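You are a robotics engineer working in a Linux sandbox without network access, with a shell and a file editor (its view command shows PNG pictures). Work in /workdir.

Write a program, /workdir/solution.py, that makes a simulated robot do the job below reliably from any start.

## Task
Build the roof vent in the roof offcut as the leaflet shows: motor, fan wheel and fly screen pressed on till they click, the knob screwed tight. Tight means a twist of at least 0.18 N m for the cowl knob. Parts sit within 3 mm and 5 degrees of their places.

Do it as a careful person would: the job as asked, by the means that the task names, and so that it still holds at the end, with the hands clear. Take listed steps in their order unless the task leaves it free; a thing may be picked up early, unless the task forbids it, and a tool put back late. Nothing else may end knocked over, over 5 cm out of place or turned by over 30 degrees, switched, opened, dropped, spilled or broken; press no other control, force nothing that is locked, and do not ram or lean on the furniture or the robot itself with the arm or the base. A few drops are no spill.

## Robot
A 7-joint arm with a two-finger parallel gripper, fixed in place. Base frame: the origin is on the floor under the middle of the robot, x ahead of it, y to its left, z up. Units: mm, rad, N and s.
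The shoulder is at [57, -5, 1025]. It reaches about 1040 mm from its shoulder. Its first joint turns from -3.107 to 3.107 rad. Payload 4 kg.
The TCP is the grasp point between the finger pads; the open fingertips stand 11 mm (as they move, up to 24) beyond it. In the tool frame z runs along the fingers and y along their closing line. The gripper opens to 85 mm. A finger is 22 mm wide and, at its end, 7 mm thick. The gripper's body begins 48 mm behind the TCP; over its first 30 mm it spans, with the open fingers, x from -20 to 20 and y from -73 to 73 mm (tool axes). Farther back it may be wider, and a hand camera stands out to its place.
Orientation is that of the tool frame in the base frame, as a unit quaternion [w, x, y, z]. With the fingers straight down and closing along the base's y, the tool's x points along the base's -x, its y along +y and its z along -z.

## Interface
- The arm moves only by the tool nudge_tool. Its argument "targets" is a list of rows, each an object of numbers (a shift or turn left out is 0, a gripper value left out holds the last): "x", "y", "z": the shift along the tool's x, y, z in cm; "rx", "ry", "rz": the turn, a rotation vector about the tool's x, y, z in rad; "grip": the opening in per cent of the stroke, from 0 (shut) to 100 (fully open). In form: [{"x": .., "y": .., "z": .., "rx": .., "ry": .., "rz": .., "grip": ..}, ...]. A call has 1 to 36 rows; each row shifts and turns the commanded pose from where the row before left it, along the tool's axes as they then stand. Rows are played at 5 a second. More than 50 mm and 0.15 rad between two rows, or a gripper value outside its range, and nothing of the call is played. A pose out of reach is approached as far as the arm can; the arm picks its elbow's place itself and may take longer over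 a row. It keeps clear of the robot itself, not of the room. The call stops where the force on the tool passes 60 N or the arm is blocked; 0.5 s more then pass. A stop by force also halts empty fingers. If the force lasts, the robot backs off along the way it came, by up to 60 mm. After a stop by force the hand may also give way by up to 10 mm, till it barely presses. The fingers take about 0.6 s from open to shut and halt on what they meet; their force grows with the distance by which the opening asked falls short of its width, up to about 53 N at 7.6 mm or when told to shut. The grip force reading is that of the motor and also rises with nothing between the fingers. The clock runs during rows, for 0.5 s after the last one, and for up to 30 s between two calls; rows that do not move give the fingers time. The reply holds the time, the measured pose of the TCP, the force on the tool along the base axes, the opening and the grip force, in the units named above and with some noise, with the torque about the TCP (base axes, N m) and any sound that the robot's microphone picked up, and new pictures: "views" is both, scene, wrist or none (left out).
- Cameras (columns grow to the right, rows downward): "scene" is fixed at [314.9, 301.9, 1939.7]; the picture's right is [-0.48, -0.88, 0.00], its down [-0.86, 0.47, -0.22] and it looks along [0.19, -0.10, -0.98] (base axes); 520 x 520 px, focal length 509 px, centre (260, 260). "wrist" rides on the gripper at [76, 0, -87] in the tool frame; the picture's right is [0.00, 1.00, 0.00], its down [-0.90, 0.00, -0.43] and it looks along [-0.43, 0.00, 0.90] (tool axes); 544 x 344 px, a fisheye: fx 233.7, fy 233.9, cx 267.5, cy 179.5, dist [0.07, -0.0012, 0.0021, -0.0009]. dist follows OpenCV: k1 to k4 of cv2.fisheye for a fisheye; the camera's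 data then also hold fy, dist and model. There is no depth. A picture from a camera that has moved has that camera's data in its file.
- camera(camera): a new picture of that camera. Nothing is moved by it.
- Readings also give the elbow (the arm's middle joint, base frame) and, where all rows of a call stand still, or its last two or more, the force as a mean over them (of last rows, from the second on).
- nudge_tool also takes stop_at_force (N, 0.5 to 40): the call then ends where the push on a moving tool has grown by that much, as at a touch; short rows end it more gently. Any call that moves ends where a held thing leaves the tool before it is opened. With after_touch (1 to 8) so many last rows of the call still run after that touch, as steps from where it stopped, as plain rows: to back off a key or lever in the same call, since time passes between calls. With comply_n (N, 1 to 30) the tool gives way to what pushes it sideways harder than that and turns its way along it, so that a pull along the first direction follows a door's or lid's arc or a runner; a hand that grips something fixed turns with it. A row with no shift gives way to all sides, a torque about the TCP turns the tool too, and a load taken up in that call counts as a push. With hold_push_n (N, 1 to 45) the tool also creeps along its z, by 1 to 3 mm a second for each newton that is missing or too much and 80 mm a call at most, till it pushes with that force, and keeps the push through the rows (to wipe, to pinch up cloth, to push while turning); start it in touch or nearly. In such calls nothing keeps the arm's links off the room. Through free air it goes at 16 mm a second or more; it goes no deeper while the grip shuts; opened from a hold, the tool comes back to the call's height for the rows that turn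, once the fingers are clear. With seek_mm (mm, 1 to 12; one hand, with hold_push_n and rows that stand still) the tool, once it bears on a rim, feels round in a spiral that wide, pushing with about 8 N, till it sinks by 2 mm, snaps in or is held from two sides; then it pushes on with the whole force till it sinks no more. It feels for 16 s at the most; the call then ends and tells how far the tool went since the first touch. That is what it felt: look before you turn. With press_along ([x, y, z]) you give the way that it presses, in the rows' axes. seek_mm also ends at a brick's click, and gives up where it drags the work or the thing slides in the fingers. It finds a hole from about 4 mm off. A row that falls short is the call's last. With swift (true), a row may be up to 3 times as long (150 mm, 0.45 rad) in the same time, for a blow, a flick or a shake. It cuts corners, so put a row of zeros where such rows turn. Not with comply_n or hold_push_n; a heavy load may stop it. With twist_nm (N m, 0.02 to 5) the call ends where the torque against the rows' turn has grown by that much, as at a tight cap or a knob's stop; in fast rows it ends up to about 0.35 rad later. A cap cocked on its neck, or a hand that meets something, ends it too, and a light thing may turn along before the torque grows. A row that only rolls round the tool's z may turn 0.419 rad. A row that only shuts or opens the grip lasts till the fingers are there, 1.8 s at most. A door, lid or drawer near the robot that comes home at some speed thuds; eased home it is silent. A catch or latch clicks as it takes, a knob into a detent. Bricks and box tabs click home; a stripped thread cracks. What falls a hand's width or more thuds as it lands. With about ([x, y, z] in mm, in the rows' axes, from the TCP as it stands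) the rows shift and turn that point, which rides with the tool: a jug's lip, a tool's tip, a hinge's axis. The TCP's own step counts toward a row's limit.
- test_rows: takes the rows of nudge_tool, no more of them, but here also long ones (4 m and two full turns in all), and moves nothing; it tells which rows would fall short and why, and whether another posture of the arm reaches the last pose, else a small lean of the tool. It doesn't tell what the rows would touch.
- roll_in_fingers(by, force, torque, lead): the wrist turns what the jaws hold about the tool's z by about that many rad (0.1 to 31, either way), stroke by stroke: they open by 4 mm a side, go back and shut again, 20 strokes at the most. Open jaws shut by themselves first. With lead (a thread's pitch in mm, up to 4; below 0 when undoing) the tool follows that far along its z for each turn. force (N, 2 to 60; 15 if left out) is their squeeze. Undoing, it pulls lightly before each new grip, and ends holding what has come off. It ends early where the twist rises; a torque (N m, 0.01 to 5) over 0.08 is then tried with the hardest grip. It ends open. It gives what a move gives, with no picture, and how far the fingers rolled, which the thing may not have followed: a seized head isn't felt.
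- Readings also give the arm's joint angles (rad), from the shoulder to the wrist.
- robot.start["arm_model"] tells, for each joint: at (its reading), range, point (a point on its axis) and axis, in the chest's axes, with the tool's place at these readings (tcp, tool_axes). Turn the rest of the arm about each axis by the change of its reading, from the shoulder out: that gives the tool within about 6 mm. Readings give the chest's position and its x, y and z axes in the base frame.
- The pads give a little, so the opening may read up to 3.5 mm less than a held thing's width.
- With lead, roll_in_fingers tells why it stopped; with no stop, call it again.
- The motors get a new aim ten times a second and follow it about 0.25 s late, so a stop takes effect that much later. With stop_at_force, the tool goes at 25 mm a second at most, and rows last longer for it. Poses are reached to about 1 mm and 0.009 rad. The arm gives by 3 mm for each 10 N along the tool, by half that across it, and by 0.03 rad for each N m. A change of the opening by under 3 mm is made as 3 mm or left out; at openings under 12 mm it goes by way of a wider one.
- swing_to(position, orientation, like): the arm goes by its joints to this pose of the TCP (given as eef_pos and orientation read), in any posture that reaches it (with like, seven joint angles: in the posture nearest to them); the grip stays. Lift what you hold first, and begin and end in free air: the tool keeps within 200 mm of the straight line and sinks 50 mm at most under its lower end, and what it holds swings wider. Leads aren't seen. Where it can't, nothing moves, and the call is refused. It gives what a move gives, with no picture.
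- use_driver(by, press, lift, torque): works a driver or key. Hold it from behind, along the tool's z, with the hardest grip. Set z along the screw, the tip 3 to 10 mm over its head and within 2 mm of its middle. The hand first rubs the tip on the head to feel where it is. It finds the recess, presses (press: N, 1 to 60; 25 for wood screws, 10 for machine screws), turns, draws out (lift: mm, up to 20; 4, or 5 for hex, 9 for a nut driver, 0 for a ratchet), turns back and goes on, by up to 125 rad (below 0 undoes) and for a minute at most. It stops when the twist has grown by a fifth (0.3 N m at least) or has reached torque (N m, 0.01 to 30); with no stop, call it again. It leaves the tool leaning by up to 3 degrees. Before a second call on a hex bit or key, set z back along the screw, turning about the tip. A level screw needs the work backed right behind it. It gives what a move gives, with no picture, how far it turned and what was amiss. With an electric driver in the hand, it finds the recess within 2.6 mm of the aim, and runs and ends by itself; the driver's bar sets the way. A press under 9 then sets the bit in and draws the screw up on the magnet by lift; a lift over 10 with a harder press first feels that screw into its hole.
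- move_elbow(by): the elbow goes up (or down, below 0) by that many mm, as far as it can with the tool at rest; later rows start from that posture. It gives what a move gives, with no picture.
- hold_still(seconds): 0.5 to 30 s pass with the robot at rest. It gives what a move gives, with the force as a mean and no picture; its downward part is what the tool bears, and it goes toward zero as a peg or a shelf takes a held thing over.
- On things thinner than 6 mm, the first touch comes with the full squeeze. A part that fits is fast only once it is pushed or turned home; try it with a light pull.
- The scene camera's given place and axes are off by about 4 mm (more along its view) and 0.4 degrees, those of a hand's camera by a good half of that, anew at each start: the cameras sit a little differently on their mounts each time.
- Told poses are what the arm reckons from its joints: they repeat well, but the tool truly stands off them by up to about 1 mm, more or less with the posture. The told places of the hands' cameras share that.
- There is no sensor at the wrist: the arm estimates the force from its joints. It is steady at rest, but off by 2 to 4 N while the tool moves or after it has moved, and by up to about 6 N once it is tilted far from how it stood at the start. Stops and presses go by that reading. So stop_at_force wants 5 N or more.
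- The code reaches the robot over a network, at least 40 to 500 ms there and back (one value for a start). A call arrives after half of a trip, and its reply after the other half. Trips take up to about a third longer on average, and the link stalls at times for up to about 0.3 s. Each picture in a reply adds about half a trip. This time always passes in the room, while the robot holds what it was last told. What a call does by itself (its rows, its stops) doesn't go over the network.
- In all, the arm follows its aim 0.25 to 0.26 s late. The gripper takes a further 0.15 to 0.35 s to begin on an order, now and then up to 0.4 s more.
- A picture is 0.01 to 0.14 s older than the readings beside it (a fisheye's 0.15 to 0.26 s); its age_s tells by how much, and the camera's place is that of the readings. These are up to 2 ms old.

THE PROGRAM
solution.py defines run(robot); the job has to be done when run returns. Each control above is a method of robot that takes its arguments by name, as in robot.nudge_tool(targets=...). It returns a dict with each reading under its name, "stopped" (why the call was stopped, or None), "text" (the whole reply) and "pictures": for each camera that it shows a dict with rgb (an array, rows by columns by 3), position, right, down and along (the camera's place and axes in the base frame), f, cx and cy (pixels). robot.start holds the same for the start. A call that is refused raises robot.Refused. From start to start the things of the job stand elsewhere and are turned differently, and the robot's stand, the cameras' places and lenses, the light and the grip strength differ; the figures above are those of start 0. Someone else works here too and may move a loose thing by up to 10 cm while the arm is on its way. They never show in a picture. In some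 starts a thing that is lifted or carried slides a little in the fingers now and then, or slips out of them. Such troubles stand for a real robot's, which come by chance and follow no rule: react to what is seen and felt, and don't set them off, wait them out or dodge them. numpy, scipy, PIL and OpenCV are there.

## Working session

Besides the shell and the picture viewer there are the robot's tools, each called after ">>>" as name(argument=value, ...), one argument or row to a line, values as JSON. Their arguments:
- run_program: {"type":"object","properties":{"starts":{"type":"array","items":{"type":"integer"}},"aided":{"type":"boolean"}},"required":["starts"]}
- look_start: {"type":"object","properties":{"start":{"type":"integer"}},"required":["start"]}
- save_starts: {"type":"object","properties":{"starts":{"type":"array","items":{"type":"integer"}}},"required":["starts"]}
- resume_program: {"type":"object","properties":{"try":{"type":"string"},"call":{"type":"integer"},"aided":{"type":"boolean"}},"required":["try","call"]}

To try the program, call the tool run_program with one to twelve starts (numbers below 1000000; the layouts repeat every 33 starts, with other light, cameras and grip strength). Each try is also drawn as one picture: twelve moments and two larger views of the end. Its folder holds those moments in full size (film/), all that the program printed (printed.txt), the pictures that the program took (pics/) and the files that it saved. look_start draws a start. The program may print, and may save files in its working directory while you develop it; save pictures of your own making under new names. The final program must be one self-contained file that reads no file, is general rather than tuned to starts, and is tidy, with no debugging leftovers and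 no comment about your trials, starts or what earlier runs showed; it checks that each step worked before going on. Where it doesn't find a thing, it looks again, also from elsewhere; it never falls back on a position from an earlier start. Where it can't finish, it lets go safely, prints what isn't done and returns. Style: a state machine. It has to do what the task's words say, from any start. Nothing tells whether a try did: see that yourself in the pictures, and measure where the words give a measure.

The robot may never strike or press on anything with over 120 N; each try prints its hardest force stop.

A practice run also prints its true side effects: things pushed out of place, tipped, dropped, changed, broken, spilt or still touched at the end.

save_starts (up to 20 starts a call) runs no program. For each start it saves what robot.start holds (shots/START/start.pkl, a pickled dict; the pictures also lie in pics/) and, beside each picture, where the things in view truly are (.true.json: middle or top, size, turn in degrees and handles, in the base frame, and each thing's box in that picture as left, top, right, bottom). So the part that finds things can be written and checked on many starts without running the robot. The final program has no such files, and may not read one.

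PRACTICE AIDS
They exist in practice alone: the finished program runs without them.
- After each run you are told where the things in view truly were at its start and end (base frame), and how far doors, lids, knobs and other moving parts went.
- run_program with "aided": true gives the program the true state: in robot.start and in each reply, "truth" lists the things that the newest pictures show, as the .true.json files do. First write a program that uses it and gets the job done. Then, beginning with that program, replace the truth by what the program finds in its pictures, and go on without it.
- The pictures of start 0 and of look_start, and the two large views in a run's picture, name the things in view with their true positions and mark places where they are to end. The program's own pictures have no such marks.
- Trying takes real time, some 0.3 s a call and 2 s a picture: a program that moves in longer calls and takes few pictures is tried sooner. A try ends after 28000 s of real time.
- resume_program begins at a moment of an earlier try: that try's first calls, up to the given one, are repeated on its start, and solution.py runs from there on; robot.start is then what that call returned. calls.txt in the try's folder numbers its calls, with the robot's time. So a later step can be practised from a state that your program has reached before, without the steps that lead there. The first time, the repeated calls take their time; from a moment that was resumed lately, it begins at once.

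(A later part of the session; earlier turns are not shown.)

View /workdir/runs/050_start1059/film.png

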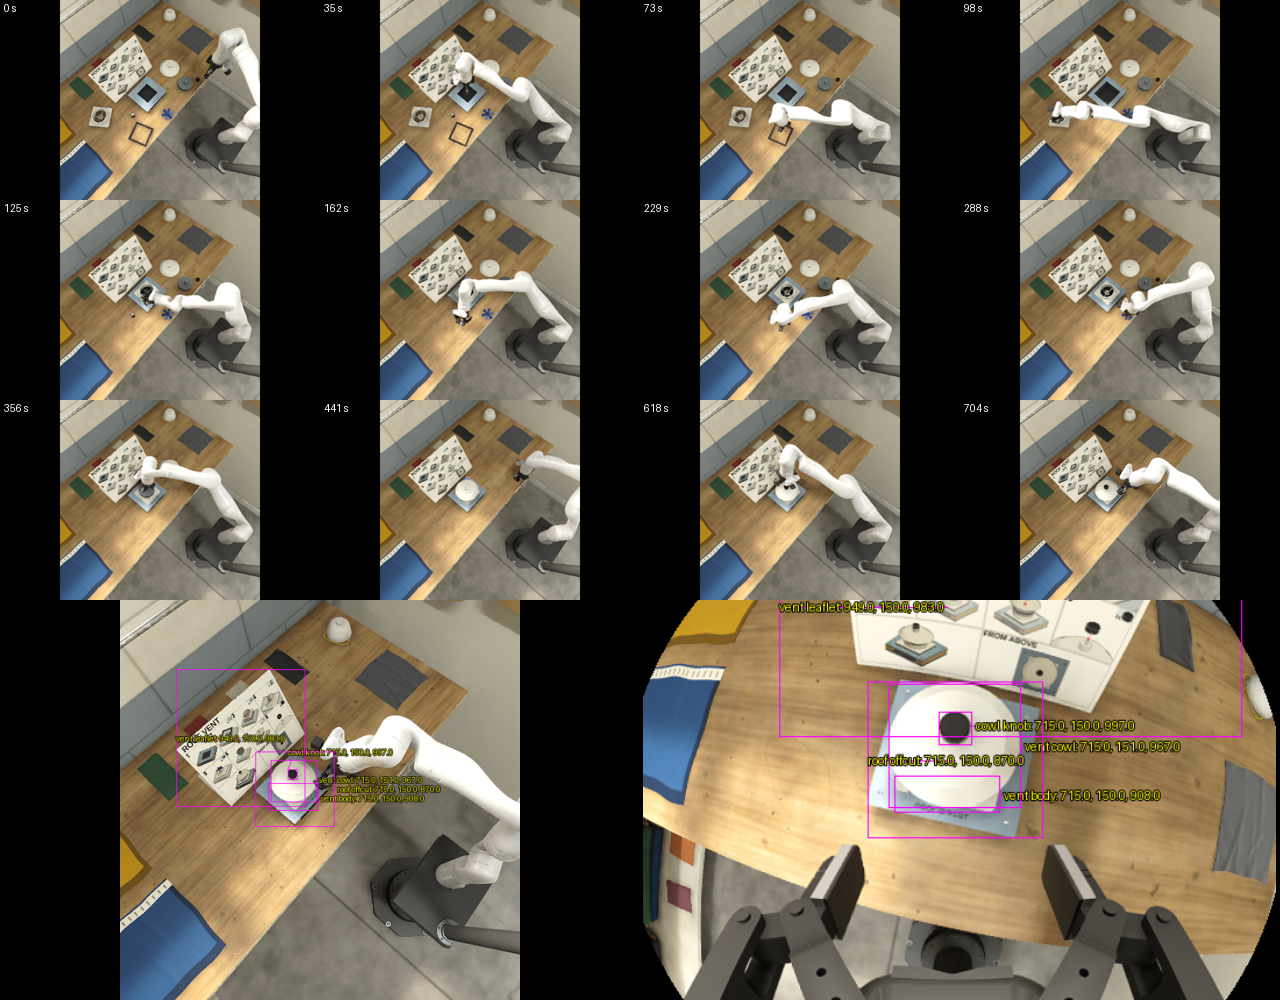

